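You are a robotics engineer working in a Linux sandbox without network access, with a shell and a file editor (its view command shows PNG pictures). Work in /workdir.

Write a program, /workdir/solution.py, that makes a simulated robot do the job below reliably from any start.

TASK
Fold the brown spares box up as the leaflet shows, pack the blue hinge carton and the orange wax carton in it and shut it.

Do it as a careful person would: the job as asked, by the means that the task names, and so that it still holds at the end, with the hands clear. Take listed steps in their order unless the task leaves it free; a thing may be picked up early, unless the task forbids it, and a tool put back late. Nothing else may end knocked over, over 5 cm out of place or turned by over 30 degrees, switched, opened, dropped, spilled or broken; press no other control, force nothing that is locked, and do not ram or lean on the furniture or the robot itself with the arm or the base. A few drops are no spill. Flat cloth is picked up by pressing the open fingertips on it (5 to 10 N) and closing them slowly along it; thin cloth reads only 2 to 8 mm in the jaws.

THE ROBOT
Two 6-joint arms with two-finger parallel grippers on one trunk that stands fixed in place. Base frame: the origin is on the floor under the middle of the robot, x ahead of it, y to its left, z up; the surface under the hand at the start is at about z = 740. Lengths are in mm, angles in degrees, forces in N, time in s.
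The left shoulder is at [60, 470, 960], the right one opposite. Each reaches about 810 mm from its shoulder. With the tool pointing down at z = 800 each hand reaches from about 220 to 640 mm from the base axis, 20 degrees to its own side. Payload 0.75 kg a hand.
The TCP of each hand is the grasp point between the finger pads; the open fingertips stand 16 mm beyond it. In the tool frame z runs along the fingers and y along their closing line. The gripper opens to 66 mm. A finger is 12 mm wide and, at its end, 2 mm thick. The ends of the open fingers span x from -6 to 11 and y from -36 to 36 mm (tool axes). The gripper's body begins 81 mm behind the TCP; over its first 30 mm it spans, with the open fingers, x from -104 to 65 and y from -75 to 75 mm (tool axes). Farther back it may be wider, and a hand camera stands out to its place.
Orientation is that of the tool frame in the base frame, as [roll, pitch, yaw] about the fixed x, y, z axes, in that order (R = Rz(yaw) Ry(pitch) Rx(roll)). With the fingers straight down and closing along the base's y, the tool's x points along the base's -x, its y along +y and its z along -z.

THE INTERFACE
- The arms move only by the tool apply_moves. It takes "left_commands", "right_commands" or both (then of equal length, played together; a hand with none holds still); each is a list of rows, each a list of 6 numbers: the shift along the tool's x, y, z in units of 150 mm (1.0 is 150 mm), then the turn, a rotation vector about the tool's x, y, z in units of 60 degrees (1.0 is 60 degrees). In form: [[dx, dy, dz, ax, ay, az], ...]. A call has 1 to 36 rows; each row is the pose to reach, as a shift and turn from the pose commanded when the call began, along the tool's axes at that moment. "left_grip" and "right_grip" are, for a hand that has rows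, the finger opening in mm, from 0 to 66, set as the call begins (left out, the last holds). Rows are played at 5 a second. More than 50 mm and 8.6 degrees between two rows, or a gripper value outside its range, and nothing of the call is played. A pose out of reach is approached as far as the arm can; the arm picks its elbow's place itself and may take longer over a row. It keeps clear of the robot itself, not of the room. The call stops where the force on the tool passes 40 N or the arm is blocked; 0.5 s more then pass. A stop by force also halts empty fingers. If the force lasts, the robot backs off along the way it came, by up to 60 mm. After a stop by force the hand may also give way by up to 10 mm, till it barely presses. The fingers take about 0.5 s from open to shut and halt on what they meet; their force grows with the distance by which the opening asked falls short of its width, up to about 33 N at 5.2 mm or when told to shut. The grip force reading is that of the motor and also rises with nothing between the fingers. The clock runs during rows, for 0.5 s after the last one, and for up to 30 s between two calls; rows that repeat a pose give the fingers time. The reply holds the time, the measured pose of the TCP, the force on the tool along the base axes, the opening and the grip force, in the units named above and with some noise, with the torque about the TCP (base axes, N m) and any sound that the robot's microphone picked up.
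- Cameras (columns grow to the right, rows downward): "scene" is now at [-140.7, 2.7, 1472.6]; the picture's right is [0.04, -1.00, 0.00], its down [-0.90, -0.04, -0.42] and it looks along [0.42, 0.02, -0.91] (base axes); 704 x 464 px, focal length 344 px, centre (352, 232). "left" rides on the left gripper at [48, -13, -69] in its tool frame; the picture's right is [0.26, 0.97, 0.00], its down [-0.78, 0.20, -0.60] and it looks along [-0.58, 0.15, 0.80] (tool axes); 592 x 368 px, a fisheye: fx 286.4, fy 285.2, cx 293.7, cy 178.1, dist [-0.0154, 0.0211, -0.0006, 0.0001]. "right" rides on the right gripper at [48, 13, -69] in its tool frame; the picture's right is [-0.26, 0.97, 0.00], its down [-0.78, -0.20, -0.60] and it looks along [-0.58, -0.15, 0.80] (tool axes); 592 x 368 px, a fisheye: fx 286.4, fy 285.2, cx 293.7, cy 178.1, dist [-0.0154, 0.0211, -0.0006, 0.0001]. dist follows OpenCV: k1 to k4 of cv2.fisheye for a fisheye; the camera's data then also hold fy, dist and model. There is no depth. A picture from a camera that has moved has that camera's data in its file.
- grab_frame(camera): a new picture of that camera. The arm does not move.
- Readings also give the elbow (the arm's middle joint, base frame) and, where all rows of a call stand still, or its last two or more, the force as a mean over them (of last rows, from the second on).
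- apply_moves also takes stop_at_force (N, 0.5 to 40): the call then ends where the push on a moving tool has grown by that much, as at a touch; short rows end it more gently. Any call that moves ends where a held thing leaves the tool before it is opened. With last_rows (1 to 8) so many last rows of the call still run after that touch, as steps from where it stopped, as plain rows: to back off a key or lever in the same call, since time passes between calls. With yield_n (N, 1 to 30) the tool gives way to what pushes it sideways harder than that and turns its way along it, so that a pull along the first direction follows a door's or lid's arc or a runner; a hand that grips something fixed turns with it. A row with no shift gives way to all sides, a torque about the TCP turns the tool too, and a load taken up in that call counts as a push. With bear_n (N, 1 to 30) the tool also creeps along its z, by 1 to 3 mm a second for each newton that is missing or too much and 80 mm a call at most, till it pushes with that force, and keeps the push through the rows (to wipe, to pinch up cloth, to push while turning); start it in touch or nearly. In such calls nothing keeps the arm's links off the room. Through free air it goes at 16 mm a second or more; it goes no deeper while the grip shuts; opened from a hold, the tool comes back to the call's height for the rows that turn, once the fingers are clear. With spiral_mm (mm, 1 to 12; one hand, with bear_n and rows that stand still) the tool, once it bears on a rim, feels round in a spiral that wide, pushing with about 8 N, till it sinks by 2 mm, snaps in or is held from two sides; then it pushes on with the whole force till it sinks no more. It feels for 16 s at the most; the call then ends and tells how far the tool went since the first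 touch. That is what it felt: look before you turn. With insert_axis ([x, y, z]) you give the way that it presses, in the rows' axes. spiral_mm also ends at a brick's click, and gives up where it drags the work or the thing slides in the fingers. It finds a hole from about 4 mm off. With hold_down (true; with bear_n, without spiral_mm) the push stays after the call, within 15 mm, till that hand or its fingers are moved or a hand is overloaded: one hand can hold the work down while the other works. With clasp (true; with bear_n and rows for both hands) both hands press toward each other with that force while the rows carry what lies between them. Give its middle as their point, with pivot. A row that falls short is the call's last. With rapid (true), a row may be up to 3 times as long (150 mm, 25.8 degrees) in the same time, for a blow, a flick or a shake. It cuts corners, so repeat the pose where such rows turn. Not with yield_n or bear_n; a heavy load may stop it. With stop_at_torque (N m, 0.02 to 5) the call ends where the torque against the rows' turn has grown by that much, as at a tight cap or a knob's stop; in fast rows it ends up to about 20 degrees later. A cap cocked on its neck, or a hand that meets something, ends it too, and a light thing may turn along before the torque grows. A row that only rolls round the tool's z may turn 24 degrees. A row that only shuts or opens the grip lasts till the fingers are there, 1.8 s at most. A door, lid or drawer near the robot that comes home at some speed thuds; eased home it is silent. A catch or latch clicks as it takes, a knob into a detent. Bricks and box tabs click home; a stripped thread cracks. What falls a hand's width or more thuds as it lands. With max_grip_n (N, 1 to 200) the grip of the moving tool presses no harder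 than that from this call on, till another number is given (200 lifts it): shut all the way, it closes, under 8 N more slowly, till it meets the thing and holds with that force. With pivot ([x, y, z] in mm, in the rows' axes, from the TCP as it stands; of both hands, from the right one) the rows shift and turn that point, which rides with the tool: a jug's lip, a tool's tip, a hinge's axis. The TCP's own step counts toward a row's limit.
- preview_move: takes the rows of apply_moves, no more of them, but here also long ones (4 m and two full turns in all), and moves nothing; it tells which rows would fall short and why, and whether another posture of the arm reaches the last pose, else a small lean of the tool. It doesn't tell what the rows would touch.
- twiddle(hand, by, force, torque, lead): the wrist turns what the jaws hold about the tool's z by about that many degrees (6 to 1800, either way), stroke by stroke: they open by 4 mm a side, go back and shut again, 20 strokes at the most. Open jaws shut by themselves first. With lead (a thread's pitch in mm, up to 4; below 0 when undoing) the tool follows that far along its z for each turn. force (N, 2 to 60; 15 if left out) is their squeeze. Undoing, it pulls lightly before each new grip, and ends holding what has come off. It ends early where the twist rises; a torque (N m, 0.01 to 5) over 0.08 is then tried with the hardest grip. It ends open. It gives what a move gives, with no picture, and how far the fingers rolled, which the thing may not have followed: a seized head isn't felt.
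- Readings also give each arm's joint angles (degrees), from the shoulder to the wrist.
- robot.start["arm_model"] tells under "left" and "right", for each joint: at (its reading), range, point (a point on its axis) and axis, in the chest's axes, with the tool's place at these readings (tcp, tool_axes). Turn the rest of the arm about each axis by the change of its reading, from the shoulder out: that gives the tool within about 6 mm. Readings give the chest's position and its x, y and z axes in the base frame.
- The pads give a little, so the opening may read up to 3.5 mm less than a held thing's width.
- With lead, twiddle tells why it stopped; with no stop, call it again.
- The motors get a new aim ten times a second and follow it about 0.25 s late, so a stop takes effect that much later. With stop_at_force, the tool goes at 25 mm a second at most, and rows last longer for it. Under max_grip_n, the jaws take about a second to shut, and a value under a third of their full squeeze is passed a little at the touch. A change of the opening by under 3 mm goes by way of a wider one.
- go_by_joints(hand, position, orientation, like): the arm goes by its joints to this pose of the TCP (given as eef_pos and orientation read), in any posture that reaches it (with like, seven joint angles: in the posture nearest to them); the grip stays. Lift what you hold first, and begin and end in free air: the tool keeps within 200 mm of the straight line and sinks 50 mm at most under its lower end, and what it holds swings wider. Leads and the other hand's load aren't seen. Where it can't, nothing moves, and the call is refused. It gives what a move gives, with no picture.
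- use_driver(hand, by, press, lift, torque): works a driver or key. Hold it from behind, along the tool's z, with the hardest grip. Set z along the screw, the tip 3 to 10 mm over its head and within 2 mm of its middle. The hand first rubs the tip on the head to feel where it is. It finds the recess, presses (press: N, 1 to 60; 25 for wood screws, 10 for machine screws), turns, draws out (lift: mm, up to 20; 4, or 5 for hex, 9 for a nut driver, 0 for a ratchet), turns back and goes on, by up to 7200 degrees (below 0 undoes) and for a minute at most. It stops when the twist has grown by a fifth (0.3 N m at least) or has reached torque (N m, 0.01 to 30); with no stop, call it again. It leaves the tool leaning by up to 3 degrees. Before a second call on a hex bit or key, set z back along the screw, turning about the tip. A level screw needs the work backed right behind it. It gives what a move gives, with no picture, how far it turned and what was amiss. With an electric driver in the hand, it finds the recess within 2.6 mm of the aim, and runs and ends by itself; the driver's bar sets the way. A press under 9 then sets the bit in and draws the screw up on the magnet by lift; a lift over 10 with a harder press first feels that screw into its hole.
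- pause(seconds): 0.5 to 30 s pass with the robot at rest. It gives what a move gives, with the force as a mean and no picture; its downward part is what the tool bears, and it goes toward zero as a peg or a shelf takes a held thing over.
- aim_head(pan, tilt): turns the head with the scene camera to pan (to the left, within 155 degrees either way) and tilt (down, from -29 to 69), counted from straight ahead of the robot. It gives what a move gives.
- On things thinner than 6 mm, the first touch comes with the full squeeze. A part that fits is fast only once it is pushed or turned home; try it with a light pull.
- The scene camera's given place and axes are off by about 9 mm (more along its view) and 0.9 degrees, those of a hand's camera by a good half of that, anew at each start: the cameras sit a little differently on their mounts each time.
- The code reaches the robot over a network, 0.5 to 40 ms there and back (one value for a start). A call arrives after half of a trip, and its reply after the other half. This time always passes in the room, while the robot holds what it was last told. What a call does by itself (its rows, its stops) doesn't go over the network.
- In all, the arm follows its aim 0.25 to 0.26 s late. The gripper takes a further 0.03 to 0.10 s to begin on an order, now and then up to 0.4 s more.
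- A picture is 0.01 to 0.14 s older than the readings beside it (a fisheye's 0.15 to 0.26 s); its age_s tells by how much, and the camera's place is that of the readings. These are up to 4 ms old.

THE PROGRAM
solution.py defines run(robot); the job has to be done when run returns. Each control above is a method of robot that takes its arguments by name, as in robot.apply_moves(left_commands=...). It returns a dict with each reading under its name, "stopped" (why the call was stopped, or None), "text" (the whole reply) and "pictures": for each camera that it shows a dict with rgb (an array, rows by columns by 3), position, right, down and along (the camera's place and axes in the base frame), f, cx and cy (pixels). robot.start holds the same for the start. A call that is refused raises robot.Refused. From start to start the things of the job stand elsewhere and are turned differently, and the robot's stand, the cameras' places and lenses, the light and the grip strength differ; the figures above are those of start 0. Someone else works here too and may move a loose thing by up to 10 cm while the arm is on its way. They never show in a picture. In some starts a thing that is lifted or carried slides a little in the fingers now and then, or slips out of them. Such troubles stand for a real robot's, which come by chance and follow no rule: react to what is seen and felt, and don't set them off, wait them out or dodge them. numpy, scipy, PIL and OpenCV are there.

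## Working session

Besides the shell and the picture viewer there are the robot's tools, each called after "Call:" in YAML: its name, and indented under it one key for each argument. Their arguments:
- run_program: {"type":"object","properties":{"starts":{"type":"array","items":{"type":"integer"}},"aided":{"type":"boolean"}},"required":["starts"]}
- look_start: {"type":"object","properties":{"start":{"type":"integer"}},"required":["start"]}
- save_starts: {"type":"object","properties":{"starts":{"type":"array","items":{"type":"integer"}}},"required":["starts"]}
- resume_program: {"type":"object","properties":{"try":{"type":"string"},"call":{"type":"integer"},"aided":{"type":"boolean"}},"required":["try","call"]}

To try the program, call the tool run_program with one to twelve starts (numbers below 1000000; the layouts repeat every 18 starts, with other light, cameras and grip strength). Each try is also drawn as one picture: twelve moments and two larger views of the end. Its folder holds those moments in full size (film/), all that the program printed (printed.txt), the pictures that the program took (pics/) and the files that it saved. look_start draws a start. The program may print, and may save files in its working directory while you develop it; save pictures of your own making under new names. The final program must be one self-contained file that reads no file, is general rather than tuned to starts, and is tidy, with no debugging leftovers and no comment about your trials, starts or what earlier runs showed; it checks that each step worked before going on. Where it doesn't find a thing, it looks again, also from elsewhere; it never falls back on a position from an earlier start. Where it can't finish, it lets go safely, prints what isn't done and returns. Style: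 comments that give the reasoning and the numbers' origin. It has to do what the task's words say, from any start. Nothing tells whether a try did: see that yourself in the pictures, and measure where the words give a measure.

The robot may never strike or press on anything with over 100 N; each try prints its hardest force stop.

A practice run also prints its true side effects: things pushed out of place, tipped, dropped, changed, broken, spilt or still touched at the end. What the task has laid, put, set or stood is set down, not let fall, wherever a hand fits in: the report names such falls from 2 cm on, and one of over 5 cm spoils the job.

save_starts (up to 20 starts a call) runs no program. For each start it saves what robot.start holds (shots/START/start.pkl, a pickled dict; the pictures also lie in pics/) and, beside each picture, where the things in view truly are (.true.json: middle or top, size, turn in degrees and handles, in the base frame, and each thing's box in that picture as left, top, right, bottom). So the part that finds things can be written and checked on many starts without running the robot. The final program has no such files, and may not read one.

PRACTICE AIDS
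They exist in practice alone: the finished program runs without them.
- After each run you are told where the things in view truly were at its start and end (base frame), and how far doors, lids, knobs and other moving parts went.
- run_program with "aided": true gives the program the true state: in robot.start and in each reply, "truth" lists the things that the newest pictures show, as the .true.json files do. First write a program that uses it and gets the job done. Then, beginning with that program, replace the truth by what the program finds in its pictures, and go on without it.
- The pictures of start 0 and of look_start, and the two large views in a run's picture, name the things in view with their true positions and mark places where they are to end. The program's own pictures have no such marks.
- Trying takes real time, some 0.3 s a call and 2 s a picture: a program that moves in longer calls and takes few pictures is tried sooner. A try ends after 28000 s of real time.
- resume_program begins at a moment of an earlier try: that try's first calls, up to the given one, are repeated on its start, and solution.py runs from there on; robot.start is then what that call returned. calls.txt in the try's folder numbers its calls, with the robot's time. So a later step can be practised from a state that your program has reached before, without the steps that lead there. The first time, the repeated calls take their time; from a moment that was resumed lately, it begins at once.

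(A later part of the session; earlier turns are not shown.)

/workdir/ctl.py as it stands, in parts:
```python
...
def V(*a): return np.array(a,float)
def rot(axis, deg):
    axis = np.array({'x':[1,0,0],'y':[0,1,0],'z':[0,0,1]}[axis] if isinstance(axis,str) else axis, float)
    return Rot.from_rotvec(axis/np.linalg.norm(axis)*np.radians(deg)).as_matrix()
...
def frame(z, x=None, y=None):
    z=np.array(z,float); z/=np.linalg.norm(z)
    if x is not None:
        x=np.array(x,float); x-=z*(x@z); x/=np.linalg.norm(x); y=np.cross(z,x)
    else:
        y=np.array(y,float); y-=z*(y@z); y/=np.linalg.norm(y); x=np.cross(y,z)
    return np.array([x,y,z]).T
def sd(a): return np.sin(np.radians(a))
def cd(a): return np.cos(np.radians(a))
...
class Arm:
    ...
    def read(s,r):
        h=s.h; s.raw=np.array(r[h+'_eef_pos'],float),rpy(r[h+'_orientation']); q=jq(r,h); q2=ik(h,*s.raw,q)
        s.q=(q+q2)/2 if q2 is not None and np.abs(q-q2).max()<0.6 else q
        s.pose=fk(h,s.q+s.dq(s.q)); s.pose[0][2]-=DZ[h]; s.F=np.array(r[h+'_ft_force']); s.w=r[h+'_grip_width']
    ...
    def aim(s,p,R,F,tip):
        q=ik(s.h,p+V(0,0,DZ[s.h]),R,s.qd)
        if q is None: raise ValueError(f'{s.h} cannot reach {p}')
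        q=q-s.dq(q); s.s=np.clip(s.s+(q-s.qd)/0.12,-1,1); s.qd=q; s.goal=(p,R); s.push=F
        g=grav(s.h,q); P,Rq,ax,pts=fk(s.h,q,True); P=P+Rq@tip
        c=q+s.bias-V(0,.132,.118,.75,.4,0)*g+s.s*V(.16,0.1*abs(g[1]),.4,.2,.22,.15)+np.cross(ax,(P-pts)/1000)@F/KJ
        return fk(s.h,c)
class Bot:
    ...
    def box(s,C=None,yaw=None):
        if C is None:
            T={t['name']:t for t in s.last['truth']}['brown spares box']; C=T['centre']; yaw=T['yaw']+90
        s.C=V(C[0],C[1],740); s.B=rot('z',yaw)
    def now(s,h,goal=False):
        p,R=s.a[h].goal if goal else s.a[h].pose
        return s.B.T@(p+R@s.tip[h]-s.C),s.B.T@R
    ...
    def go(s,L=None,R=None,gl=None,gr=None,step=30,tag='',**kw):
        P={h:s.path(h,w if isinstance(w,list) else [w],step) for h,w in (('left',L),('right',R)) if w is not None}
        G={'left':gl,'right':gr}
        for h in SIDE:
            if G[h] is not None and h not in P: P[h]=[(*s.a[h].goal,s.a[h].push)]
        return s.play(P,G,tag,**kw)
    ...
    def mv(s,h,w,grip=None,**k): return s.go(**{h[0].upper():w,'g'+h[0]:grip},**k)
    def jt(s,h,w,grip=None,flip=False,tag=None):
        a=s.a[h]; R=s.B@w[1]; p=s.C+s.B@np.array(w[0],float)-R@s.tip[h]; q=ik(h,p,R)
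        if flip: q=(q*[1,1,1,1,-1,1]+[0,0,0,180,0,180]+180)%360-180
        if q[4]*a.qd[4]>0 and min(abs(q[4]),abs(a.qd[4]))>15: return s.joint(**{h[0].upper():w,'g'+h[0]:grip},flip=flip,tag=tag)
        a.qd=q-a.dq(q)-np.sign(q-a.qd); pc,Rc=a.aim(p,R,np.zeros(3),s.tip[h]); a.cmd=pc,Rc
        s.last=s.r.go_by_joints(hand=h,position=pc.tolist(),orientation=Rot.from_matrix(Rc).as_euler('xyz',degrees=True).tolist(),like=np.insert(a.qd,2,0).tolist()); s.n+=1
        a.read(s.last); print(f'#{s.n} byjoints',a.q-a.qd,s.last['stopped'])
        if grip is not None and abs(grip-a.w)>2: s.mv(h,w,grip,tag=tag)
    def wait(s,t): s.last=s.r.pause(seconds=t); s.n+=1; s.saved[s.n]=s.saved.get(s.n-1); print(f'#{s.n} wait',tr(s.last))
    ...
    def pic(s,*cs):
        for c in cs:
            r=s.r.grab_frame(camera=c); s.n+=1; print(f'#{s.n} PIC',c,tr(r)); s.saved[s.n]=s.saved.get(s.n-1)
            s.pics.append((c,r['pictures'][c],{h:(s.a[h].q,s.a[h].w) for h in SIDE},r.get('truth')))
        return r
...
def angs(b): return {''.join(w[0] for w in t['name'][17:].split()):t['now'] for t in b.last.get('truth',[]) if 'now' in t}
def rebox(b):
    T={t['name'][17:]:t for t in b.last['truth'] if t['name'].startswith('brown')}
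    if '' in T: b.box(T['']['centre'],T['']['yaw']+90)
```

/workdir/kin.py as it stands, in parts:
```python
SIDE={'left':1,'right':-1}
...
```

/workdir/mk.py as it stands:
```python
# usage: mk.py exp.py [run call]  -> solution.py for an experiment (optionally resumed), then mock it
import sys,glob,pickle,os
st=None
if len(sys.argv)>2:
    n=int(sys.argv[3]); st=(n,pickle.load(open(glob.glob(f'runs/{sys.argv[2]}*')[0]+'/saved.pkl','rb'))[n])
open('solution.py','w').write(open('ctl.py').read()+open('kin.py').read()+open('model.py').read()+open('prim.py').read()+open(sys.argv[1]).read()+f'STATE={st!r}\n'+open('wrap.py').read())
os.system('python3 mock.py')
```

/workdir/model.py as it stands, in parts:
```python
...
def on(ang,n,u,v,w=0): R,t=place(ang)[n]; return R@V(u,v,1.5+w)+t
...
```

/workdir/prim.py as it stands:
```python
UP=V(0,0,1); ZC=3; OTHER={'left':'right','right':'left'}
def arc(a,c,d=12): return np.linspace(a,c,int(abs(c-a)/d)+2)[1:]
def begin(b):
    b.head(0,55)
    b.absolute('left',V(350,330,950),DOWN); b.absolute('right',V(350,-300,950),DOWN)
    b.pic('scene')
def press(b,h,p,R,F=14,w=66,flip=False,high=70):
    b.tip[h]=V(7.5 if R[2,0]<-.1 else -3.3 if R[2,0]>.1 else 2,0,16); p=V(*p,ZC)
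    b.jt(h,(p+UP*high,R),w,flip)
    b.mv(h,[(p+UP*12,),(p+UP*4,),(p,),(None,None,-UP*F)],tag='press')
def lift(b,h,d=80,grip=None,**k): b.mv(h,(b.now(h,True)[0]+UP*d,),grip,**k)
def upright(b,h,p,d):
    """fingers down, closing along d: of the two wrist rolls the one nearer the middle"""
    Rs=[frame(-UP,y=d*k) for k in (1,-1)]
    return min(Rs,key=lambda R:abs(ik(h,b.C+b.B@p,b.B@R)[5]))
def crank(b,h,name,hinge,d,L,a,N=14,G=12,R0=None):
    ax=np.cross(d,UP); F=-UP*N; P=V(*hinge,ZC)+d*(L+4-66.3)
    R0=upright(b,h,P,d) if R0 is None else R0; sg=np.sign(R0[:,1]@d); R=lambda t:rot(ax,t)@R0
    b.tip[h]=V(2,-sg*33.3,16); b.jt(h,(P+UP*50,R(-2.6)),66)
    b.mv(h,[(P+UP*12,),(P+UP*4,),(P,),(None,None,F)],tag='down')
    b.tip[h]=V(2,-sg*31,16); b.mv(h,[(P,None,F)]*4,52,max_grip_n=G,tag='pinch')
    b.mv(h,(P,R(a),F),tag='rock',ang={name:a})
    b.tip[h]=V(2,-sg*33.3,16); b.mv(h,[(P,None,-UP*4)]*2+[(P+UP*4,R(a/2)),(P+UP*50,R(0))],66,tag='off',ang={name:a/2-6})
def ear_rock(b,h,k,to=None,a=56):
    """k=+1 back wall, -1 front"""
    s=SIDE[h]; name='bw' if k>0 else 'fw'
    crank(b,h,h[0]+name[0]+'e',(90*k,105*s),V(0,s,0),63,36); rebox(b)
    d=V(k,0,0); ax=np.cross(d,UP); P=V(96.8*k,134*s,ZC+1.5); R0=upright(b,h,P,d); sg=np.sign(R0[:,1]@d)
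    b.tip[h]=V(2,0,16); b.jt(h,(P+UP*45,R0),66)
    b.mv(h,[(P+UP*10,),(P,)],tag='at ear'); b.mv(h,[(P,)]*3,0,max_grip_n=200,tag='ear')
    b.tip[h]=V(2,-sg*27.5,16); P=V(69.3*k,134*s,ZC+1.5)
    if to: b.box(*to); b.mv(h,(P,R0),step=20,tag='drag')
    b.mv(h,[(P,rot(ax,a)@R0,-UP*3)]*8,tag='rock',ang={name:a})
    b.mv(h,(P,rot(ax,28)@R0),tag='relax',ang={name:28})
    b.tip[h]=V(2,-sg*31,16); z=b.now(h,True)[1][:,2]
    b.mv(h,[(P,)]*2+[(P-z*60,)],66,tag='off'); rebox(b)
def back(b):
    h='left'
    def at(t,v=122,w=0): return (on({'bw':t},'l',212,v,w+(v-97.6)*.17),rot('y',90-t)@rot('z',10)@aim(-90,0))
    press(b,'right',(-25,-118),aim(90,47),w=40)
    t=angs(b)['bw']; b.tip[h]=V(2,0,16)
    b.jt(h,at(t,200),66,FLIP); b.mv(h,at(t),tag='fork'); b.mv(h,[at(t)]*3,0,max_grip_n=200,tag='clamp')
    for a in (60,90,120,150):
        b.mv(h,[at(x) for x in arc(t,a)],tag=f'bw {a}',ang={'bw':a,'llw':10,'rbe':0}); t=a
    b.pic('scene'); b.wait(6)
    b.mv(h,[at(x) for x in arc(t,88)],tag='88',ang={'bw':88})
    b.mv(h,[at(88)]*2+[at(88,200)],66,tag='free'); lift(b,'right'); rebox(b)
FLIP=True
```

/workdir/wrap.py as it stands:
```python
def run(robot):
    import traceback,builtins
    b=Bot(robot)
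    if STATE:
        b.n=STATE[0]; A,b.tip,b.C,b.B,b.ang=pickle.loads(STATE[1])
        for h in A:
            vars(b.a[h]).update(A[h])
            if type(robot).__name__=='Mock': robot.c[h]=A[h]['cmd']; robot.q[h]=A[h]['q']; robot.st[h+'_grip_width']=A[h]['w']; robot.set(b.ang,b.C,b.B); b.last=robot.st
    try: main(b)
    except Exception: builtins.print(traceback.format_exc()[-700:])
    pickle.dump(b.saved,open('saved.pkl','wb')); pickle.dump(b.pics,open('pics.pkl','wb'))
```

```bash
cd /workdir && python3 - <<'E'
s=open('prim.py').read()
i=s.index('def back(b)')
s=s[:i]+'''def back(b):
    h='right'
    def at(t,v=122):
        e=np.interp(t,[26,150],[12,-12]); return (on({'bw':t,'rlw':e},'rlw',212,-v),rot('y',90-t)@rot('z',-e)@aim(90,np.interp(t,[26,90,150],[0,10,10])))
    press(b,'left',(-10,-10),aim(-90,55))
    t=angs(b)['bw']; b.tip[h]=V(2,0,16)
    b.jt(h,at(t,200),66,FLIP); b.mv(h,at(t),tag='fork'); b.mv(h,[at(t)]*3,0,max_grip_n=200,tag='clamp',ang={'rlw':12})
    for a in (60,100,125,150):
        b.mv(h,[at(x)+(-UP*np.interp(x,[60,90],[0,4]),) for x in arc(t,a)],tag=f'bw {a}',ang={'bw':a,'rlw':np.interp(a,[26,150],[12,-12]),'rbe':0}); t=a
        if a==100: b.mv('left',[(V(-20,0,20),),(V(-20,200,90),)])
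    b.pic('scene'); b.wait(6)
    b.mv(h,[at(x)+(-UP*np.interp(x,[88,110],[1,4]),) for x in arc(t,88)],tag='88',ang={'bw':88,'rlw':0})
    b.mv(h,[at(88)]*2+[at(88,200)],66,tag='free'); rebox(b)
def front(b):
    h='right'; R=aim(90,60); v=-45
    press(b,'left',(15,0),aim(-100,50),w=0)
    b.tip[h]=V(2,33.3,16); t=angs(b)['fw']
    def at(t):
        if t<=90: return (V(-66.5-62.5*cd(t)-1.5,v,max(3+62.5*sd(t)-22,5)),)
        return (V(-66.5-42*cd(t)-1.5*sd(t),v,1.5+42*sd(t)-1.5*cd(t)),)
    b.jt(h,(V(-128,v,70),R),66); b.mv(h,(V(-128,v,6),),tag='hook')
    for a in (50,90,120,160):
        b.mv(h,[at(x) for x in arc(t,a)],tag=f'fw {a}',ang={'fw':a,'rfe':0}); t=a
    b.pic('scene'); b.wait(3)
    b.mv(h,[at(x) for x in arc(t,90,20)]+[(V(-100,v,40),aim(90,80))],tag='free',ang={'fw':90})
    b.mv('left',[(V(10,0,20),),(V(0,200,120),)]); rebox(b)
    b.tip[h]=V(2,0,16); b.mv(h,[(V(-66.5,v,30),aim(90,80))]*3,0,tag='clamp')
    b.box((385,0),0); b.mv(h,(V(-66.5,v,30),aim(90,80)),tag='drag'); b.mv(h,[(None,)]*2+[(V(-66.5,v,100),)],40); rebox(b)
FLIP=False
'''
s=s.replace('''    Rs=[frame(-UP,y=d*k) for k in (1,-1)]
''','''    n=np.cross(d,UP); n=n*np.sign(n@b.B.T@(b.C+b.B@p-V(60,470*SIDE[h],0)))
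    Rs=[frame(-UP*cd(lean)+n*sd(lean),y=d*k) for k in (1,-1)]
''').replace("def upright(b,h,p,d):","def upright(b,h,p,d,lean=15):")
s=s.replace("b.tip[h]=V(2,-sg*33.3,16); b.jt(h,(P+UP*50,R(-2.6)),66)","X=7.5 if R0[2,0]<0 else -3.3; b.tip[h]=V(X,-sg*33.3,16); b.jt(h,(P+UP*50,R(-2.6)),66)")
s=s.replace("b.tip[h]=V(2,-sg*31,16); b.mv(h,[(P,None,F)]*4","b.tip[h]=V(X,-sg*31,16); b.mv(h,[(P,None,F)]*4").replace("b.tip[h]=V(2,-sg*33.3,16); b.mv(h,[(P,None,-UP*4)]","b.tip[h]=V(X,-sg*33.3,16); b.mv(h,[(P,None,-UP*4)]")
open('prim.py','w').write(s)
E
cat > e6.py <<'E'
def main(b):
    begin(b); rebox(b)
    ear_rock(b,'right',1,((330,0),15))
    ear_rock(b,'right',-1)
    back(b); front(b)
E
Q=1 python3 mk.py e6.py
```

```text
#5 None | r[50, 31, 96, -11, 42, 67]
#6 down | r[50, 37, 97, -13, 36, 70] | r.f--table -0
#7 pinch | r[50, 38, 96, -13, 36, 70] | r.f--rbe -1@57
#8 rock | r[58, 61, 52, -24, 92, 64]
#9 off | r[51, 32, 94, -12, 46, 67]
#11 None | r[41, 32, 95, 20, 42, -54]
#12 at ear | r[41, 38, 95, 22, 37, -56]
#13 ear | r[41, 38, 95, 22, 37, -56]
#14 drag | r[36, 48, 74, 22, 53, -77] | r.f+-rbe -1@28 | r.f--rbe -1@28
MOCK call 15 right jump [ 42.  34. 105.   1.   5. -61.] [  43.   33.  109.   49.   -6. -110.]
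#15 rock | r[47, 38, 119, 28, -36, -90] | r.f+-rbe -1@26 | r.f--rbe -1@29
MOCK call 16 right jump [ 42.  35. 106. -38.   2. -23.] [ 41.  36. 102.  12.  10. -72.]
#16 relax | r[41, 36, 102, 11, 10, -72]
#17 off | r[41, 25, 110, 11, 13, -71]
#19 down | r[58, 25, 124, -20, 20, 68] | r.f--table -0 | r.cam-chest 9
#20 pinch | r[58, 25, 123, -20, 21, 68] | r.f--rfe -1@57 | r.cam-chest 9
#21 rock | r[71, 40, 96, -29, 70, 72] | r.rail-chest 14 | r.cam-chest 0
#22 off | r[59, 17, 122, -15, 32, 62]
#24 None | r[48, 18, 122, 27, 33, -73]
#25 at ear | r[48, 25, 122, 33, 27, -79]
#26 ear | r[48, 25, 122, 33, 27, -79]
#27 rock | r[36, 56, 75, 38, 97, -69] | r.f+-rfe -1@29 | r.f--rfe -1@26
#28 relax | r[40, 37, 100, 33, 64, -76]
#29 off | r[37, 32, 96, 31, 73, -74]
#30 None | l[59, 31, 98, 28, 20, -45] | HANDS 26 d405 d405
#31 press | l[59, 41, 98, 50, 13, -68] | HANDS 24 d405 d405
#32 None | r[11, 65, 57, 87, 82, -59]
#33 fork | r[19, 69, 52, 91, 75, -57]
#34 clamp | r[19, 69, 52, 91, 75, -57]
#35 bw 60 | r[19, 55, 74, 93, 79, -97]
#36 bw 100 | r[20, 39, 101, 92, 78, -148] | l.f+-l -1@110 | l.rail-bw 4 | l.rail-l -1 | l.wrist-l 7 | l.wrist-tf 3
#37  | l[46, 2, 143, 75, 18, -104]
MOCK call 38 right jump [  21.   34.  114.   95.   75. -178.] [ 22.  34. 116.  95.  74. 176.]
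#38 bw 125 | r[22, 35, 116, 95, 75, 176]
#39 bw 150 | r[24, 37, 126, 102, 71, 137]
MOCK call 42 right jump [ 21.  35. 115.  95.  75. 177.] [  21.   35.  112.   94.   76. -176.]
#42 88 | r[20, 42, 93, 92, 79, -132]
#43 free | r[10, 42, 94, 85, 85, -133]
#44 None | l[52, 32, 99, 56, 26, -85] | l.rail-l -1 | l.rail-tf 2 | l.rail-llw 5 | l.wrist-l 4 | l.wrist-tf 5 | l.wrist-llw 2
#45 press | l[52, 42, 99, 76, 22, -107] | l.rail-bw 1 | l.rail-l -1 | l.rail-llw 5 | l.wrist-l 2 | l.wrist-llw -1
#46 None | r[53, 21, 116, 52, 31, -89] | l.rail-bw 1 | l.rail-l -1 | l.rail-llw 5 | l.wrist-l 2 | l.wrist-llw -1
#47 hook | r[53, 31, 116, 67, 26, -105] | l.rail-bw 1 | l.rail-l -1 | l.rail-llw 5 | l.wrist-l 2 | l.wrist-llw -1 | r.rail-chest 10
#48 fw 50 | r[51, 29, 113, 58, 29, -97] | l.rail-bw 1 | l.rail-l -1 | l.rail-llw 5 | l.wrist-l 2 | l.wrist-llw -1
#49 fw 90 | r[47, 31, 104, 50, 35, -91] | l.rail-bw 1 | l.rail-l -1 | l.rail-llw 5 | l.wrist-l 2 | l.wrist-llw -1 | HANDS 10 d405 d405
#50 fw 120 | r[46, 34, 100, 48, 37, -90] | l.rail-fw 6 | l.rail-bw 1 | l.rail-l -1 | l.rail-llw 5 | l.wrist-l 2 | l.wrist-llw -1 | r.rail-l 7 | r.rail-rlw 6 | HANDS 2 d405 d405
#51 fw 160 | r[45, 39, 95, 49, 38, -92] | l.rail-bw 1 | l.rail-l -1 | l.rail-llw 5 | l.wrist-l 2 | l.wrist-llw -1 | r.rail-l 1 | r.rail-rlw 1 | HANDS 1 d405 d405
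#54 free | r[57, 31, 99, 15, 43, -52] | l.rail-bw 1 | l.rail-l -1 | l.rail-llw 5 | l.wrist-l 2 | l.wrist-llw -1 | HANDS 14 d405 rail
#55  | l[36, 0, 139, 67, 32, -110]
#56 clamp | r[57, 32, 99, 15, 42, -53]
#57 drag | r[55, 37, 91, 13, 44, -38]
#58  | r[55, 29, 88, 12, 54, -36]
mock ok 58 calls 3 pics 93 s
```

```bash
cd /workdir && python3 - <<'E'
s=open('prim.py').read()
s=s.replace("lean=15","lean=0").replace("FLIP=False","FLIP=True")
s=s.replace("crank(b,h,h[0]+name[0]+'e',(90*k,105*s),V(0,s,0),63,36)","crank(b,h,h[0]+name[0]+'e',(90*k,105*s),V(0,s,0),63,36,R0=upright(b,h,V(90*k,105*s,0),V(0,s,0),15*(k>0)))")
s=s.replace("press(b,'left',(-10,-10),aim(-90,55))","press(b,'left',(0,-10),aim(-50,58),w=0,high=100)")
s=s.replace("b.mv('left',[(V(-20,0,20),),(V(-20,200,90),)])","b.mv('left',[(V(-10,0,20),),(V(-30,60,90),),(V(-10,220,100),)])")
s=s.replace("press(b,'left',(15,0),aim(-100,50),w=0)","press(b,'left',(15,0),aim(-115,48),w=0)").replace("R=aim(90,60); v=-45","R=aim(90,52); v=-50")
i=s.index("    b.mv(h,[at(x) for x in arc(t,90,20)]"); j=s.index('FLIP=')
s=s[:i]+'''    b.mv(h,[at(x) for x in arc(t,90,20)]+[(V(-100,v,40),),(V(-100,v-50,100),)],tag='free',ang={'fw':90}); rebox(b)
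def ear(b,h,k,a=145):
    """closed fingers sweep the ear round its upright hinge"""
    s=SIDE[h]; name=h[0]+('b' if k>0 else 'f')+'e'; b.tip[h]=V(2,0,16); R=aim(-80*s,58); hinge=V(66.5*k,105*s,0)
    def at(t,r=45,off=3): return (hinge+V(-k*sd(t),s*cd(t),0)*r+V(k*cd(t),s*sd(t),0)*off+UP*38,)
    b.jt(h,(at(0,45,16)[0]+UP*50,R),0); b.mv(h,at(0,45,16),tag='ear0')
    for t0,t in ((0,50),(50,100),(100,a)): b.mv(h,[at(x) for x in arc(t0,t)],tag=f'ear {t}',ang={name:t})
    b.mv(h,[at(x) for x in arc(a,50,25)]+[(at(50)[0]+UP*50,)],tag='ear off',ang={name:68}); rebox(b)
'''+s[j:]
open('prim.py','w').write(s)
E
cat > e6.py <<'E'
def main(b):
    begin(b); rebox(b)
    ear_rock(b,'right',1,((325,0),20))
    ear_rock(b,'right',-1,((335,0),20))
    front(b); ear(b,'right',-1); lift(b,'left'); back(b)
E
Q=1 python3 mk.py e6.py | cut -c1-200
```

```text
#5 None | r[50, 31, 96, -11, 42, 67]
#6 down | r[50, 37, 97, -13, 36, 70] | r.f--table -0
#7 pinch | r[50, 38, 96, -13, 36, 70] | r.f--rbe -1@57
#8 rock | r[58, 61, 52, -24, 92, 64]
#9 off | r[51, 32, 94, -12, 46, 67]
#10 None | r[46, 38, 82, 5, 59, -39]
#11 at ear | r[46, 43, 83, 5, 54, -39]
#12 ear | r[46, 43, 83, 5, 54, -39]
#13 drag | r[42, 54, 61, 5, 65, -66] | r.f+-rbe -1@28 | r.f--rbe -1@28
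MOCK call 14 right jump [ 49.  36. 101. -63.  19.   2.] [ 51.  36. 106. -90.  21.  31.]
#14 rock | r[53, 40, 111, -120, 35, 62] | r.f+-rbe -1@25 | r.f--rbe -1@29
MOCK call 15 right jump [ 49.  36. 102. -71.  19.  11.] [ 48.  38.  98. -46.  20. -15.]
#15 relax | r[47, 39, 94, -27, 25, -34] | r.f+-rbe -1@26 | r.f--rbe -1@31
#16 off | r[49, 30, 99, -24, 29, -37]
#17 None | r[51, 20, 115, 8, 43, 31]
#18 down | r[51, 28, 115, 9, 35, 30] | r.f--table -0
#19 pinch | r[51, 28, 115, 8, 35, 31]
#20 rock | r[66, 43, 90, -19, 76, 60] | r.cam-chest 9
#21 off | r[52, 21, 113, 5, 45, 35]
#22 None | r[54, 22, 113, 5, 45, -54]
#23 at ear | r[54, 28, 114, 5, 38, -54]
#24 ear | r[54, 28, 114, 5, 38, -54]
#25 drag | r[52, 29, 112, 5, 39, -55] | r.f+-rfe -1@28 | r.f--rfe -1@28
#26 rock | r[41, 64, 56, 25, 112, -68] | r.f+-rfe -1@31 | r.f--rfe -1@25
#27 relax | r[45, 42, 88, 17, 75, -68] | r.f+-rfe -1@31 | r.f--rfe -1@28
#28 off | r[44, 40, 80, 16, 86, -67]
#30 None | l[48, 35, 96, 58, 35, -97] | HANDS 15 d405 d405
#31 press | l[48, 44, 95, 71, 32, -112] | HANDS 2 d405 d405
#32 None | r[46, 23, 118, 67, 38, -113]
#33 hook | r[46, 33, 117, 80, 34, -128] | r.cam-rfe -1
#34 fw 50 | r[44, 31, 113, 71, 37, -119]
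#35 fw 90 | r[42, 33, 104, 63, 41, -111]
#36 fw 120 | r[41, 37, 99, 61, 43, -109] | HANDS 29 d405 d405
#37 fw 160 | r[40, 42, 94, 60, 44, -109] | HANDS 8 d405 d405
#40 free | r[37, 19, 115, 59, 46, -110]
#41 None | r[34, 13, 125, 55, 38, -104]
#42 ear0 | r[34, 22, 126, 66, 33, -117]
#43 ear 50 | r[34, 27, 114, 59, 36, -108] | r.f--rfe -1@16
#44 ear 100 | r[38, 30, 109, 57, 35, -101] | r.f+-rfe -1@18
#45 ear 145 | r[43, 30, 110, 58, 32, -98] | r.f+-rfe -1@26
#46 ear off | r[34, 20, 113, 51, 41, -98]
#47  | l[48, 33, 96, 57, 36, -95]
#49 None | l[68, 32, 89, -35, 37, 57]
#50 press | l[68, 43, 90, -48, 27, 73] | l.rail-fw 7 | l.cam-fw -1
MOCK call 51 right limit [ 12.  77.  30. -95. -88. 134.]
MOCK call 52 right limit [ 12.  77.  30. -95. -88. 134.]
#52 None | r[13, 78, 31, -96, -88, 134] | l.rail-fw 7 | l.cam-fw -1
MOCK call 53 right limit [ 20.  84.  20. -93. -81. 139.]
#53 fork | r[20, 84, 21, -94, -82, 139] | l.rail-fw 7 | l.cam-fw -1
MOCK call 54 right limit [ 20.  84.  20. -93. -81. 139.]
#54 clamp | r[20, 84, 21, -94, -82, 139] | l.rail-fw 7 | l.cam-fw -1
MOCK call 55 right limit [ 20.  71.  39. -91. -82. 120.]
#55 bw 60 | r[20, 61, 60, -90, -84, 91] | l.rail-fw 7 | l.cam-fw -1
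#56 bw 100 | r[20, 43, 92, -92, -83, 37] | l.rail-fw 7 | l.rail-l 1 | l.cam-fw -1 | l.d405-l -1 | l.d405-tf -1
#57  | l[67, -2, 143, -61, 22, 86]
#58 bw 125 | r[21, 38, 107, -91, -79, 0]
#59 bw 150 | r[22, 39, 119, -86, -74, -37]
#62 88 | r[20, 47, 83, -92, -83, 53]
#63 free | r[11, 48, 81, -98, -90, 53]
mock ok 63 calls 3 pics 100 s
```

```bash
cd /workdir && python3 - <<'E'
s=open('prim.py').read()
i=s.index('def back(b)'); j=s.index('def front(b)')
s=s[:i]+'''def back(b,to=(395,0),top=149):
    h='left'; t=angs(b)['bw']; b.tip[h]=V(2,0,16); C0,B0=b.C,b.B; y0=np.degrees(np.arctan2(B0[1,0],B0[0,0]))
    def at(t,v=118,lead=0,k=0,F=0):
        e=np.interp(t,[26,150],[10,-14]); p=on({'bw':t,'llw':e},'llw',212,v); R=rot('y',90-t-lead)@rot('z',e)@aim(-90,10)
        R=rot('y',90-t-lead)@rot('z',e)@rot('x',10)@aim(-90,0); B=B0.T@rot('z',y0*(1-k))
        return (B0.T@(V(*to,740)-C0)*k+B@p,B@R,-UP*F)
    b.jt(h,at(t,200),66,FLIP); b.mv(h,at(t),tag='fork'); b.mv(h,[at(t)]*3,0,max_grip_n=200,tag='clamp',ang={'llw':10})
    for a in (56,80,100,125,top):
        b.mv(h,[at(x,lead=np.interp(x,[t0,56,110,top],[0,18,18,5]),k=np.interp(x,[56,125],[0,1]),F=np.interp(x,[70,100],[0,3])) for t0 in (26,) for x in arc(t,a)],tag=f'bw {a}',ang={'bw':a,'llw':np.interp(a,[26,150],[10,-14]),'rbe':0}); t=a
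    b.pic('scene'); b.wait(6)
    b.mv(h,[at(x,k=1,F=1) for x in arc(t,85)],tag='85',ang={'bw':85,'llw':0})
    b.mv(h,[at(85,k=1)]*2+[at(85,200,k=1)],66,tag='free'); rebox(b)
'''+s[j:]
s=s.replace("press(b,'left',(15,0),aim(-115,48),w=0)","b.tip[h]=V(2,33.3,16); b.jt(h,(V(-128,v,70),R),66); press(b,'left',(12,45),aim(-105,55),w=0)").replace("R=aim(90,52); v=-50","R=aim(90,60); v=-45")
s=s.replace("b.jt(h,(V(-128,v,70),R),66); b.mv(h,(V(-128,v,6),)","b.mv(h,(V(-128,v,6),)")
s=s.replace("(V(-100,v-50,100),)],tag='free',ang={'fw':90}); rebox(b)","(V(-100,v-30,80),)],tag='free',ang={'fw':90}); rebox(b)\n    b.go([(V(12,60,40),),(V(100,220,120),)],(V(-60,-260,120),))")
open('prim.py','w').write(s)
E
cat > e6.py <<'E'
def main(b):
    begin(b); rebox(b)
    ear_rock(b,'right',1,((330,0),20))
    ear_rock(b,'right',-1,((335,0),20))
    front(b); back(b); b.pic('scene')
E
Q=1 python3 mk.py e6.py | cut -c1-150 | tail -32
```

```text
#18 down | r[51, 28, 114, 9, 36, 30] | r.f--table -0
#19 pinch | r[51, 28, 114, 8, 36, 30]
#20 rock | r[66, 43, 89, -19, 77, 60] | r.cam-chest 14
#21 off | r[52, 21, 112, 5, 46, 34]
#22 None | r[53, 22, 112, 5, 45, -55]
#23 at ear | r[53, 28, 113, 5, 38, -55]
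#24 ear | r[53, 28, 113, 5, 38, -55]
#25 drag | r[52, 29, 112, 5, 39, -55] | r.f+-rfe -1@28 | r.f--rfe -1@28
#26 rock | r[41, 64, 56, 25, 112, -68] | r.f+-rfe -1@31 | r.f--rfe -1@25
#27 relax | r[45, 42, 88, 17, 75, -68] | r.f+-rfe -1@31 | r.f--rfe -1@28
#28 off | r[44, 40, 80, 16, 86, -67]
#29 None | r[50, 22, 114, 51, 36, -94]
#30 None | l[51, 27, 107, 48, 26, -79]
#31 press | l[51, 37, 107, 69, 21, -102]
#32 hook | r[50, 32, 114, 62, 30, -108]
#33 fw 50 | r[48, 30, 110, 55, 34, -100]
#34 fw 90 | r[46, 33, 101, 48, 40, -94] | HANDS 29 d405 d405
#35 fw 120 | r[44, 36, 96, 46, 42, -93] | HANDS 22 d405 d405
#36 fw 160 | r[43, 41, 91, 46, 42, -94] | HANDS 7 d405 d405
#39 free | r[44, 22, 111, 48, 41, -96]
#40  | l[23, 7, 128, 49, 42, -103] | r[16, 18, 109, 40, 60, -111]
#42 None | l[4, 39, 123, -80, -71, 81]
#43 fork | l[15, 44, 112, -71, -66, 85]
#44 clamp | l[15, 44, 112, -71, -66, 85]
#45 bw 56 | l[22, 32, 127, -57, -65, 33] | l.f+-llw -1@22 | l.f--llw -1@16
#46 bw 80 | l[24, 30, 123, -64, -65, 14]
#47 bw 100 | l[25, 30, 122, -69, -65, -3]
#48 bw 125 | l[26, 33, 121, -76, -66, -24]
#49 bw 149 | l[30, 35, 129, -67, -65, -52]
#52 85 | l[19, 42, 95, -88, -71, 47]
#53 free | l[9, 40, 100, -95, -78, 45]
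mock ok 54 calls 4 pics 81 s
```

```bash
cd /workdir && sed -i "s/(12,45),aim(-105,55)/(12,65),aim(-105,52)/" prim.py && python3 mk.py e6.py | cut -c1-150 | tail -4
```

```text
#27 relax | r[45, 42, 88, 17, 75, -68] | r.f+-rfe -1@31 | r.f--rfe -1@28
#37 fw 160 | r[43, 41, 91, 46, 42, -94] | HANDS 32 d405 d405
#46 bw 56 | l[22, 32, 127, -57, -65, 33] | l.f+-llw -1@22 | l.f--llw -1@16
mock ok 55 calls 4 pics 83 s
```

Call:
run_program:
  starts: [3]
  aided: true

```text
start 3: the program ran to its end; ended at 36 s after 20 calls; force stops 1, the hardest at 40 N; side effects: spares box front is still touched; picture: runs/025_start3/film.png
truly, at the start (base frame, mm): brown spares box middle [304.0, 30.0, 741.0], turned -93.0 degrees; blue hinge carton middle [433.0, 365.0, 749.0], turned 136.0 degrees; brown spares box inside top [308.0, 30.0, 743.0], turned -93.0 degrees; orange wax carton middle [458.0, -264.0, 749.0], turned 51.0 degrees; brown spares box left wall top middle [314.0, 205.0, 741.0], turned to 0.0 degrees (shut 90.0, open 0.0); brown spares box left outer wall middle [312.0, 170.0, 741.0], turned to 0.0 degrees (shut 90.0, open 0.0); brown spares box left back ear middle [408.0, 159.0, 741.0], turned to 0.0 degrees (shut 90.0, open 0.0); brown spares box left inner wall middle [316.0, 239.0, 741.0], turned to 0.0 degrees (shut 90.0, open 0.0); brown spares box right outer wall middle [296.0, -110.0, 741.0], turned to 0.0 degrees (shut 90.0, open 0.0); brown spares box right back ear middle [392.0, -110.0, 741.0], turned to 0.0 degrees (shut 90.0, open 0.0); brown spares box right wall top middle [294.0, -144.0, 741.0], turned to 0.0 degrees (shut 90.0, open 0.0); brown spares box right inner wall middle [292.0, -179.0, 741.0],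 turned to 0.0 degrees (shut 90.0, open 0.0); brown spares box right front ear middle [199.0, -99.0, 741.0], turned to -0.0 degrees (shut 90.0, open 0.0); brown spares box left front ear middle [215.0, 170.0, 741.0], turned to -0.0 degrees (shut 90.0, open 0.0); brown spares box left lid wing middle [507.0, 139.0, 741.0], turned to 0.0 degrees (shut 90.0, open 0.0); brown spares box back wall middle [402.0, 24.0, 741.0], turned to -0.0 degrees (shut 90.0, open 0.0)
truly, at the end (base frame, mm): brown spares box middle [318.0, -8.0, 742.0], turned -73.0 degrees; blue hinge carton middle [433.0, 365.0, 749.0], turned 136.0 degrees; brown spares box inside top [322.0, -6.0, 743.0], turned -73.0 degrees; orange wax carton middle [458.0, -264.0, 749.0], turned 51.0 degrees; brown spares box right front ear middle [266.0, -165.0, 741.0], turned to 0.0 degrees (shut 90.0, open 0.0); brown spares box right outer wall middle [360.0, -141.0, 742.0], turned to 0.4 degrees (shut 90.0, open 0.0); brown spares box front wall middle [225.0, -37.0, 742.0], turned to -0.0 degrees (shut 90.0, open 0.0); brown spares box right wall top middle [370.0, -174.0, 742.0], turned to -0.3 degrees (shut 90.0, open 0.0); brown spares box right inner wall middle [381.0, -207.0, 742.0], turned to -0.4 degrees (shut 90.0, open 0.0); brown spares box right back ear middle [447.0, -107.0, 757.0], turned to 14.2 degrees (shut 90.0, open 0.0); brown spares box back wall middle [411.0, 21.0, 750.0], turned to 16.4 degrees (shut 90.0, open 0.0); brown spares box left front ear middle [186.0, 92.0, 742.0], turned to 0.2 degrees (shut 90.0, open 0.0); brown spares box left inner wall middle [256.0, 192.0, 743.0], turned to 0.7 degrees (shut 90.0, open 0.0); brown spares box left lid wing middle [465.0, 165.0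, 777.0], turned to 0.0 degrees (shut 90.0, open 0.0); brown spares box left back ear middle [369.0, 150.0, 751.0], turned to 0.9 degrees (shut 90.0, open 0.0); brown spares box left wall top middle [266.0, 159.0, 742.0], turned to 0.9 degrees (shut 90.0, open 0.0)
truly, parts that move: brown spares box left wall top turns from 90 (shut) to 0 (open) degrees: 0 at the start, 0 to 0.9 on the way, 0.9 at the end; brown spares box left outer wall turns from 90 (shut) to 0 (open) degrees: 0 at the start, 0 to 0 on the way, 0 at the end; brown spares box left back ear turns from 90 (shut) to 0 (open) degrees: 0 at the start, 0 to 0.9 on the way, 0.9 at the end; brown spares box left inner wall turns from 90 (shut) to 0 (open) degrees: 0 at the start, 0 to 0.7 on the way, 0.7 at the end; brown spares box right outer wall turns from 90 (shut) to 0 (open) degrees: 0 at the start, -0.6 to 0.4 on the way, 0.4 at the end; brown spares box right back ear turns from 90 (shut) to 0 (open) degrees: 0 at the start, 0 to 39 on the way, 14.2 at the end; brown spares box right wall top turns from 90 (shut) to 0 (open) degrees: 0 at the start, -0.3 to 0.3 on the way, -0.3 at the end; brown spares box right inner wall turns from 90 (shut) to 0 (open) degrees: 0 at the start, -0.4 to 0.1 on the way, -0.4 at the end
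: return s.go(**{h[0].upper():w,'g'+h[0]:grip},**k)
                                        ~~~~^^^^^^^^^^^^^^^^^^^^^^^^^^^^^^^^^^^^^^
  File "solution.py", line 73, in go
    return s.play(P,G,tag,**kw)
           ~~~~~~^^^^^^^^^^^^^^
  File "solution.py", line 94, in play
    if not k.startswith(('left_','right_','left joints','right joints','chest','head','stop')) and k not in ('stopped','text','t','truth','pictures'): print('   NOTE',k,s.last[k]); assert 'reach' not in k
                                                                                                                                                                                            ^^^^^^^^^^^^^^^^
AssertionError
```

```bash
cd /workdir && cat runs/025*/log.txt
```

```text
abs left [-1.4 -0.2 -6.3] [-0.  -1.1 -0.  -0.2 -0.2 -0.1] None 2.5
abs right [-1.9  0.9 -7.8] [-0.2 -1.2 -0.1 -0.1 -0.  -0.3] None 4.1
#4 PIC scene box 304,30,741 y-3 t0 
#6 down R [  89.2 -105.2    2.8] e[-0.8  0.5 -0.2] F[ 1  2 23] w65.8 box 304,31,742 y-3 t0 
#7 pinch R [  88.8 -105.7    3.2] e[-1.2 -0.   0.2] F[-6 -7 21] w61.7 box 304,30,742 y-3 t0 
#8 rock R [  89.4 -105.1    3.7] e[-0.6  0.6  0.7] F[ 1  4 25] w59.8 box 304,30,742 y-3 t0 rbe=39 
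#9 off R [  90.  -106.8   53.9] e[-0.  -1.1  0.9] F[ 8 11 -6] w65.8 box 304,31,742 y-3 t0 rbe=14 
#11 at ear R [  96.  -134.9    4.6] e[-0.8 -0.9  0.1] F[1 1 4] w65.8 box 304,31,742 y-3 t0 rbe=14 
#12 ear R [  95.7 -135.3    4.4] e[-1.1 -1.3 -0.1] F[-7 -7  6] w54.5 box 303,32,742 y-3 t0 rbe=14 
#13 drag R [  67.9 -133.8    3.5] e[-1.4  0.2 -1. ] F[-15  -6   3] w54.5 box 329,3,742 y19 t0 rbe=10 
#14 rock R [  68.5 -135.3    3.4] e[-0.8 -1.3 -1.1] F[3 1 7] w54.5 box 334,2,742 y18 t0 bw=54 rbe=5 
#15 relax R [  69.9 -136.     3.5] e[ 0.6 -2.  -1. ] F[-10  -5   4] w54.5 box 329,-4,742 y21 t0 bw=27 rbe=7 
#16 off R [  40.5 -135.2   54.7] e[-0.6 -1.2 -2.8] F[11  5 -7] w66.0 box 310,-5,773 y15 t9 bw=19 rbe=12 
#18 down R [ -92.1 -105.5    5.1] e[-2.1  0.2  2.1] F[ 0  1 33] w66.0 box 318,-7,742 y17 t0 bw=16 rbe=14 
STOP stopped in row 4 (right hand): the force on the tool passed its limit at 40 N (t
#19 pinch R [ -90.9 -113.3    4. ] e[0. 0. 0.] F[0 1 7] w54.0 box 318,-7,742 y17 t0 bw=16 rbe=14 
   NOTE right hand out of reach, approached as far as the arm can row 6 (row 6: the arm would meet the robot's body; short by 4.0 mm and 5.0 degrees)
```

```bash
cd /workdir && ls runs/025*/film; cat runs/025*/calls.txt | cut -c1-100 | tail -8
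```

```text
00_0s.png
01_4s.png
02_4s.png
03_10s.png
04_10s.png
05_18s.png
06_18s.png
07_26s.png
08_26s.png
09_32s.png
10_32s.png
11_36s.png
13 21.9 s apply_moves
14 25.7 s apply_moves
15 27.2 s apply_moves
16 28.5 s apply_moves
17 31.6 s apply_moves
18 33.2 s apply_moves
19 34.6 s apply_moves
20 36.4 s apply_moves
```

View /workdir/runs/025_start3/film.png

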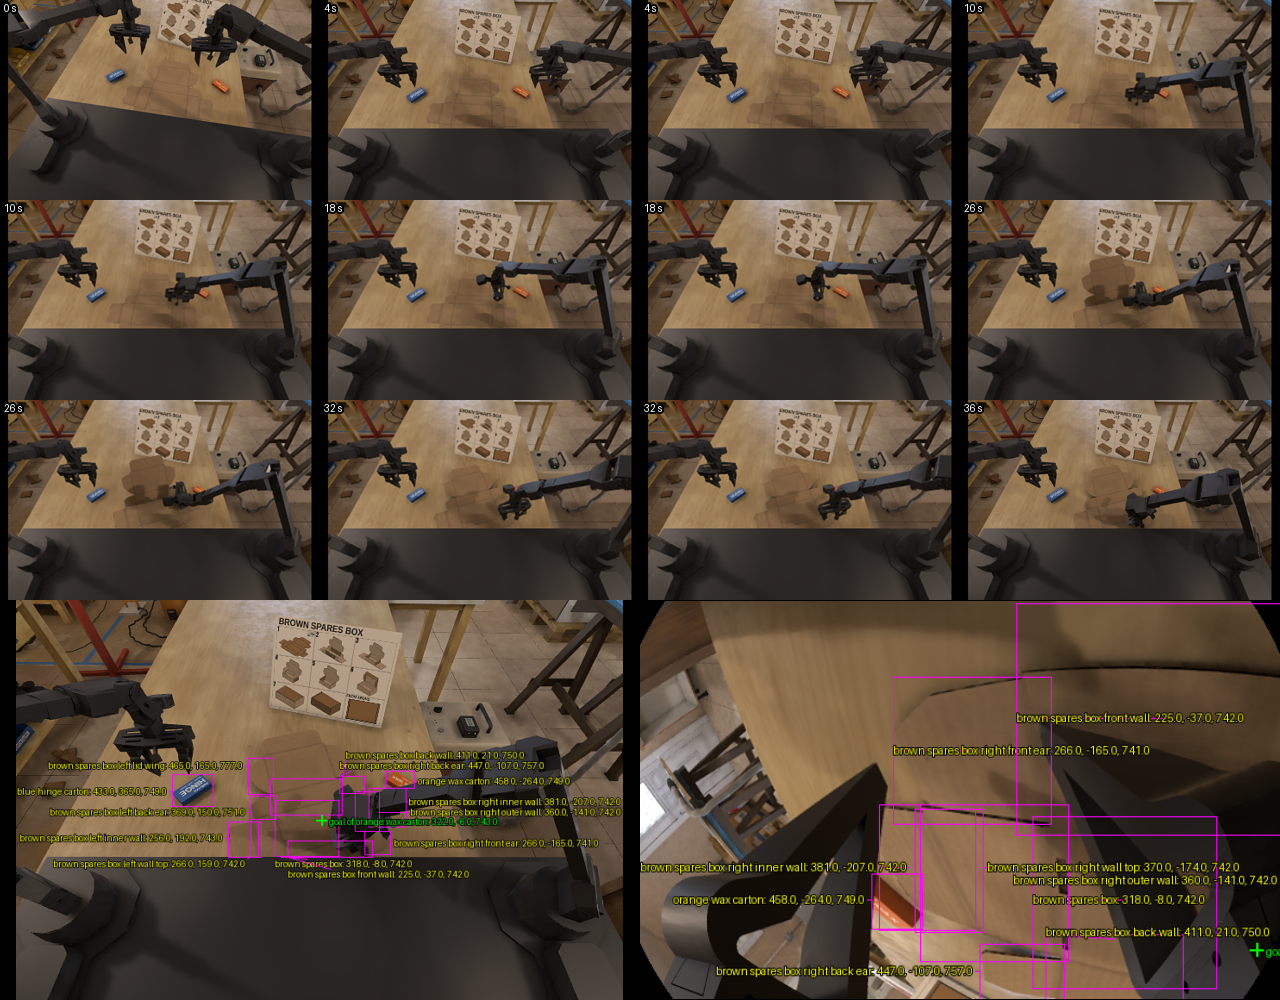

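```bash
cd /workdir && python3 - <<'E'
s=open('prim.py').read()
s=s.replace("""    b.mv(h,(P,rot(ax,28)@R0),tag='relax',ang={name:28})
    b.tip[h]=V(2,-sg*31,16); z=b.now(h,True)[1][:,2]
    b.mv(h,[(P,)]*2+[(P-z*60,)],66,tag='off'); rebox(b)""","""    b.mv(h,(P+UP*2,rot(ax,22)@R0),tag='relax',ang={name:22-5*k})
    b.mv(h,None,66,tag='open'); lift(b,h,60,tag='off'); rebox(b)""")
s=s.replace("b.mv(h,[(P,)]*3,0,max_grip_n=200,tag='ear')","b.mv(h,None,44,max_grip_n=200,tag='ear')")
s=s.replace("""    b.jt(h,at(t,200),66,FLIP); b.mv(h,at(t),tag='fork'); b.mv(h,[at(t)]*3,0,max_grip_n=200,tag='clamp',ang={'llw':10})
""","""    R=rot('y',85)@rot('z',22)@aim(-90,0); t=22
    b.jt(h,(V(205,200,80),R),66,FLIP); b.mv(h,[(V(205,185,48),),(V(205,122,48),)],tag='fork'); b.mv(h,at(t),tag=None); b.mv(h,None,0,max_grip_n=200,tag='clamp',ang={'llw':18,'bw':t})
""").replace("[26,150],[10,-14]","[22,150],[20,-14]").replace("for t0 in (26,)","for t0 in (22,)")
s=s.replace("b.mv(h,[at(85,k=1)]*2+[at(85,200,k=1)],66,tag='free')","b.mv(h,None,66); b.mv(h,at(85,200,k=1),tag='free')")
open('prim.py','w').write(s)
E
python3 mk.py e6.py | cut -c1-150 | tail -6
```

```text
#27 rock | r[41, 64, 56, 25, 112, -68] | r.f+-rfe -1@51
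#28 relax | r[47, 38, 93, 16, 68, -67] | r.f+-rfe -1@54
#39 fw 160 | r[43, 41, 91, 46, 42, -94] | HANDS 32 d405 d405
#48 clamp | l[17, 40, 112, -73, -55, 97] | l.f+-llw -1@15
#49 bw 56 | l[26, 29, 131, -46, -61, 29] | l.f+-llw -1@20 | l.f--llw -1@18
mock ok 59 calls 4 pics 84 s
```

Call:
run_program:
  starts: [3]
  aided: true

```text
start 3: the program ran to its end; ended at 58 s after 31 calls; force stops 0; side effects: none; picture: runs/026_start3/film.png
truly, at the start (base frame, mm): brown spares box middle [304.0, 30.0, 741.0], turned -93.0 degrees; blue hinge carton middle [433.0, 365.0, 749.0], turned 136.0 degrees; brown spares box inside top [308.0, 30.0, 743.0], turned -93.0 degrees; orange wax carton middle [458.0, -264.0, 749.0], turned 51.0 degrees; brown spares box left wall top middle [314.0, 205.0, 741.0], turned to 0.0 degrees (shut 90.0, open 0.0); brown spares box left outer wall middle [312.0, 170.0, 741.0], turned to 0.0 degrees (shut 90.0, open 0.0); brown spares box left back ear middle [408.0, 159.0, 741.0], turned to 0.0 degrees (shut 90.0, open 0.0); brown spares box left inner wall middle [316.0, 239.0, 741.0], turned to 0.0 degrees (shut 90.0, open 0.0); brown spares box right outer wall middle [296.0, -110.0, 741.0], turned to 0.0 degrees (shut 90.0, open 0.0); brown spares box right back ear middle [392.0, -110.0, 741.0], turned to 0.0 degrees (shut 90.0, open 0.0); brown spares box right wall top middle [294.0, -144.0, 741.0], turned to 0.0 degrees (shut 90.0, open 0.0); brown spares box right inner wall middle [292.0, -179.0, 741.0], turned to 0.0 degrees (shut 90.0, open 0.0); brown spares box right front ear middle [199.0, -99.0, 741.0], turned to -0.0 degrees (shut 90.0, open 0.0); brown spares box left front ear middle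 [215.0, 170.0, 741.0], turned to -0.0 degrees (shut 90.0, open 0.0); brown spares box left lid wing middle [507.0, 139.0, 741.0], turned to 0.0 degrees (shut 90.0, open 0.0); brown spares box back wall middle [402.0, 24.0, 741.0], turned to -0.0 degrees (shut 90.0, open 0.0)
truly, at the end (base frame, mm): brown spares box middle [440.0, -58.0, 742.0], turned -128.0 degrees; blue hinge carton middle [433.0, 365.0, 749.0], turned 136.0 degrees; brown spares box inside top [443.0, -61.0, 743.0], turned -128.0 degrees; orange wax carton middle [457.0, -266.0, 749.0], turned 50.0 degrees; brown spares box front wall middle [362.0, 1.0, 742.0], turned to 0.7 degrees (shut 90.0, open 0.0); brown spares box right front ear middle [281.0, -106.0, 742.0], turned to 0.0 degrees (shut 90.0, open 0.0); brown spares box right outer wall middle [354.0, -169.0, 741.0], turned to -0.0 degrees (shut 90.0, open 0.0); brown spares box right wall top middle [333.0, -197.0, 742.0], turned to 14.1 degrees (shut 90.0, open 0.0); brown spares box right inner wall middle [313.0, -223.0, 750.0], turned to -0.9 degrees (shut 90.0, open 0.0); brown spares box left front ear middle [445.0, 108.0, 742.0], turned to 0.1 degrees (shut 90.0, open 0.0); brown spares box back wall middle [516.0, -117.0, 753.0], turned to 21.6 degrees (shut 90.0, open 0.0); brown spares box right back ear middle [431.0, -220.0, 759.0], turned to 13.7 degrees (shut 90.0, open 0.0); brown spares box left outer wall middle [525.0, 53.0, 742.0], turned to 0.0 degrees (shut 90.0, open 0.0); brown spares box left wall top middle [546.0, 81.0, 742.0], turned to 1.0 degrees (shut 90.0, open 0.0); brown spares box left back ear middle [597.0, -9.0, 753.0], turned to 1.2 degrees (shut 90.0, open 0.0); brown spares box lid middle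 [587.0, -171.0, 788.0], turned to -0.4 degrees (shut 90.0, open 0.0)
truly, parts that move: brown spares box left wall top turns from 90 (shut) to 0 (open) degrees: 0 at the start, 0 to 1 on the way, 1 at the end; brown spares box left outer wall turns from 90 (shut) to 0 (open) degrees: 0 at the start, 0 to 0.8 on the way, 0 at the end; brown spares box left back ear turns from 90 (shut) to 0 (open) degrees: 0 at the start, 0 to 1.3 on the way, 1.2 at the end; brown spares box left inner wall turns from 90 (shut) to 0 (open) degrees: 0 at the start, 0 to 0.5 on the way, 0.5 at the end; brown spares box right outer wall turns from 90 (shut) to 0 (open) degrees: 0 at the start, -2.1 to 1.8 on the way, -0 at the end; brown spares box right back ear turns from 90 (shut) to 0 (open) degrees: 0 at the start, 0 to 39.2 on the way, 13.7 at the end; brown spares box right wall top turns from 90 (shut) to 0 (open) degrees: 0 at the start, 0 to 39.5 on the way, 14.1 at the end; brown spares box right inner wall turns from 90 (shut) to 0 (open) degrees: 0 at the start, -1.8 to 12.9 on the way, -0.9 at the end
 in run
    try: main(b)
         ~~~~^^^
  File "solution.py", line 312, in main
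    front(b); back(b); b.pic('scene')
    ~~~~~^^^
  File "solution.py", line 289, in front
    b.tip[h]=V(2,33.3,16); b.jt(h,(V(-128,v,70),R),66); press(b,'left',(12,65),aim(-105,52),w=0)
                                                        ~~~~~^^^^^^^^^^^^^^^^^^^^^^^^^^^^^^^^^^^
  File "solution.py", line 246, in press
    b.jt(h,(p+UP*high,R),w,flip)
    ~~~~^^^^^^^^^^^^^^^^^^^^^^^^
  File "solution.py", line 111, in jt
    if q[4]*a.qd[4]>0 and min(abs(q[4]),abs(a.qd[4]))>15: return s.joint(**{h[0].upper():w,'g'+h[0]:grip},flip=flip,tag=tag)
       ~^^^
TypeError: 'NoneType' object is not subscriptable
```

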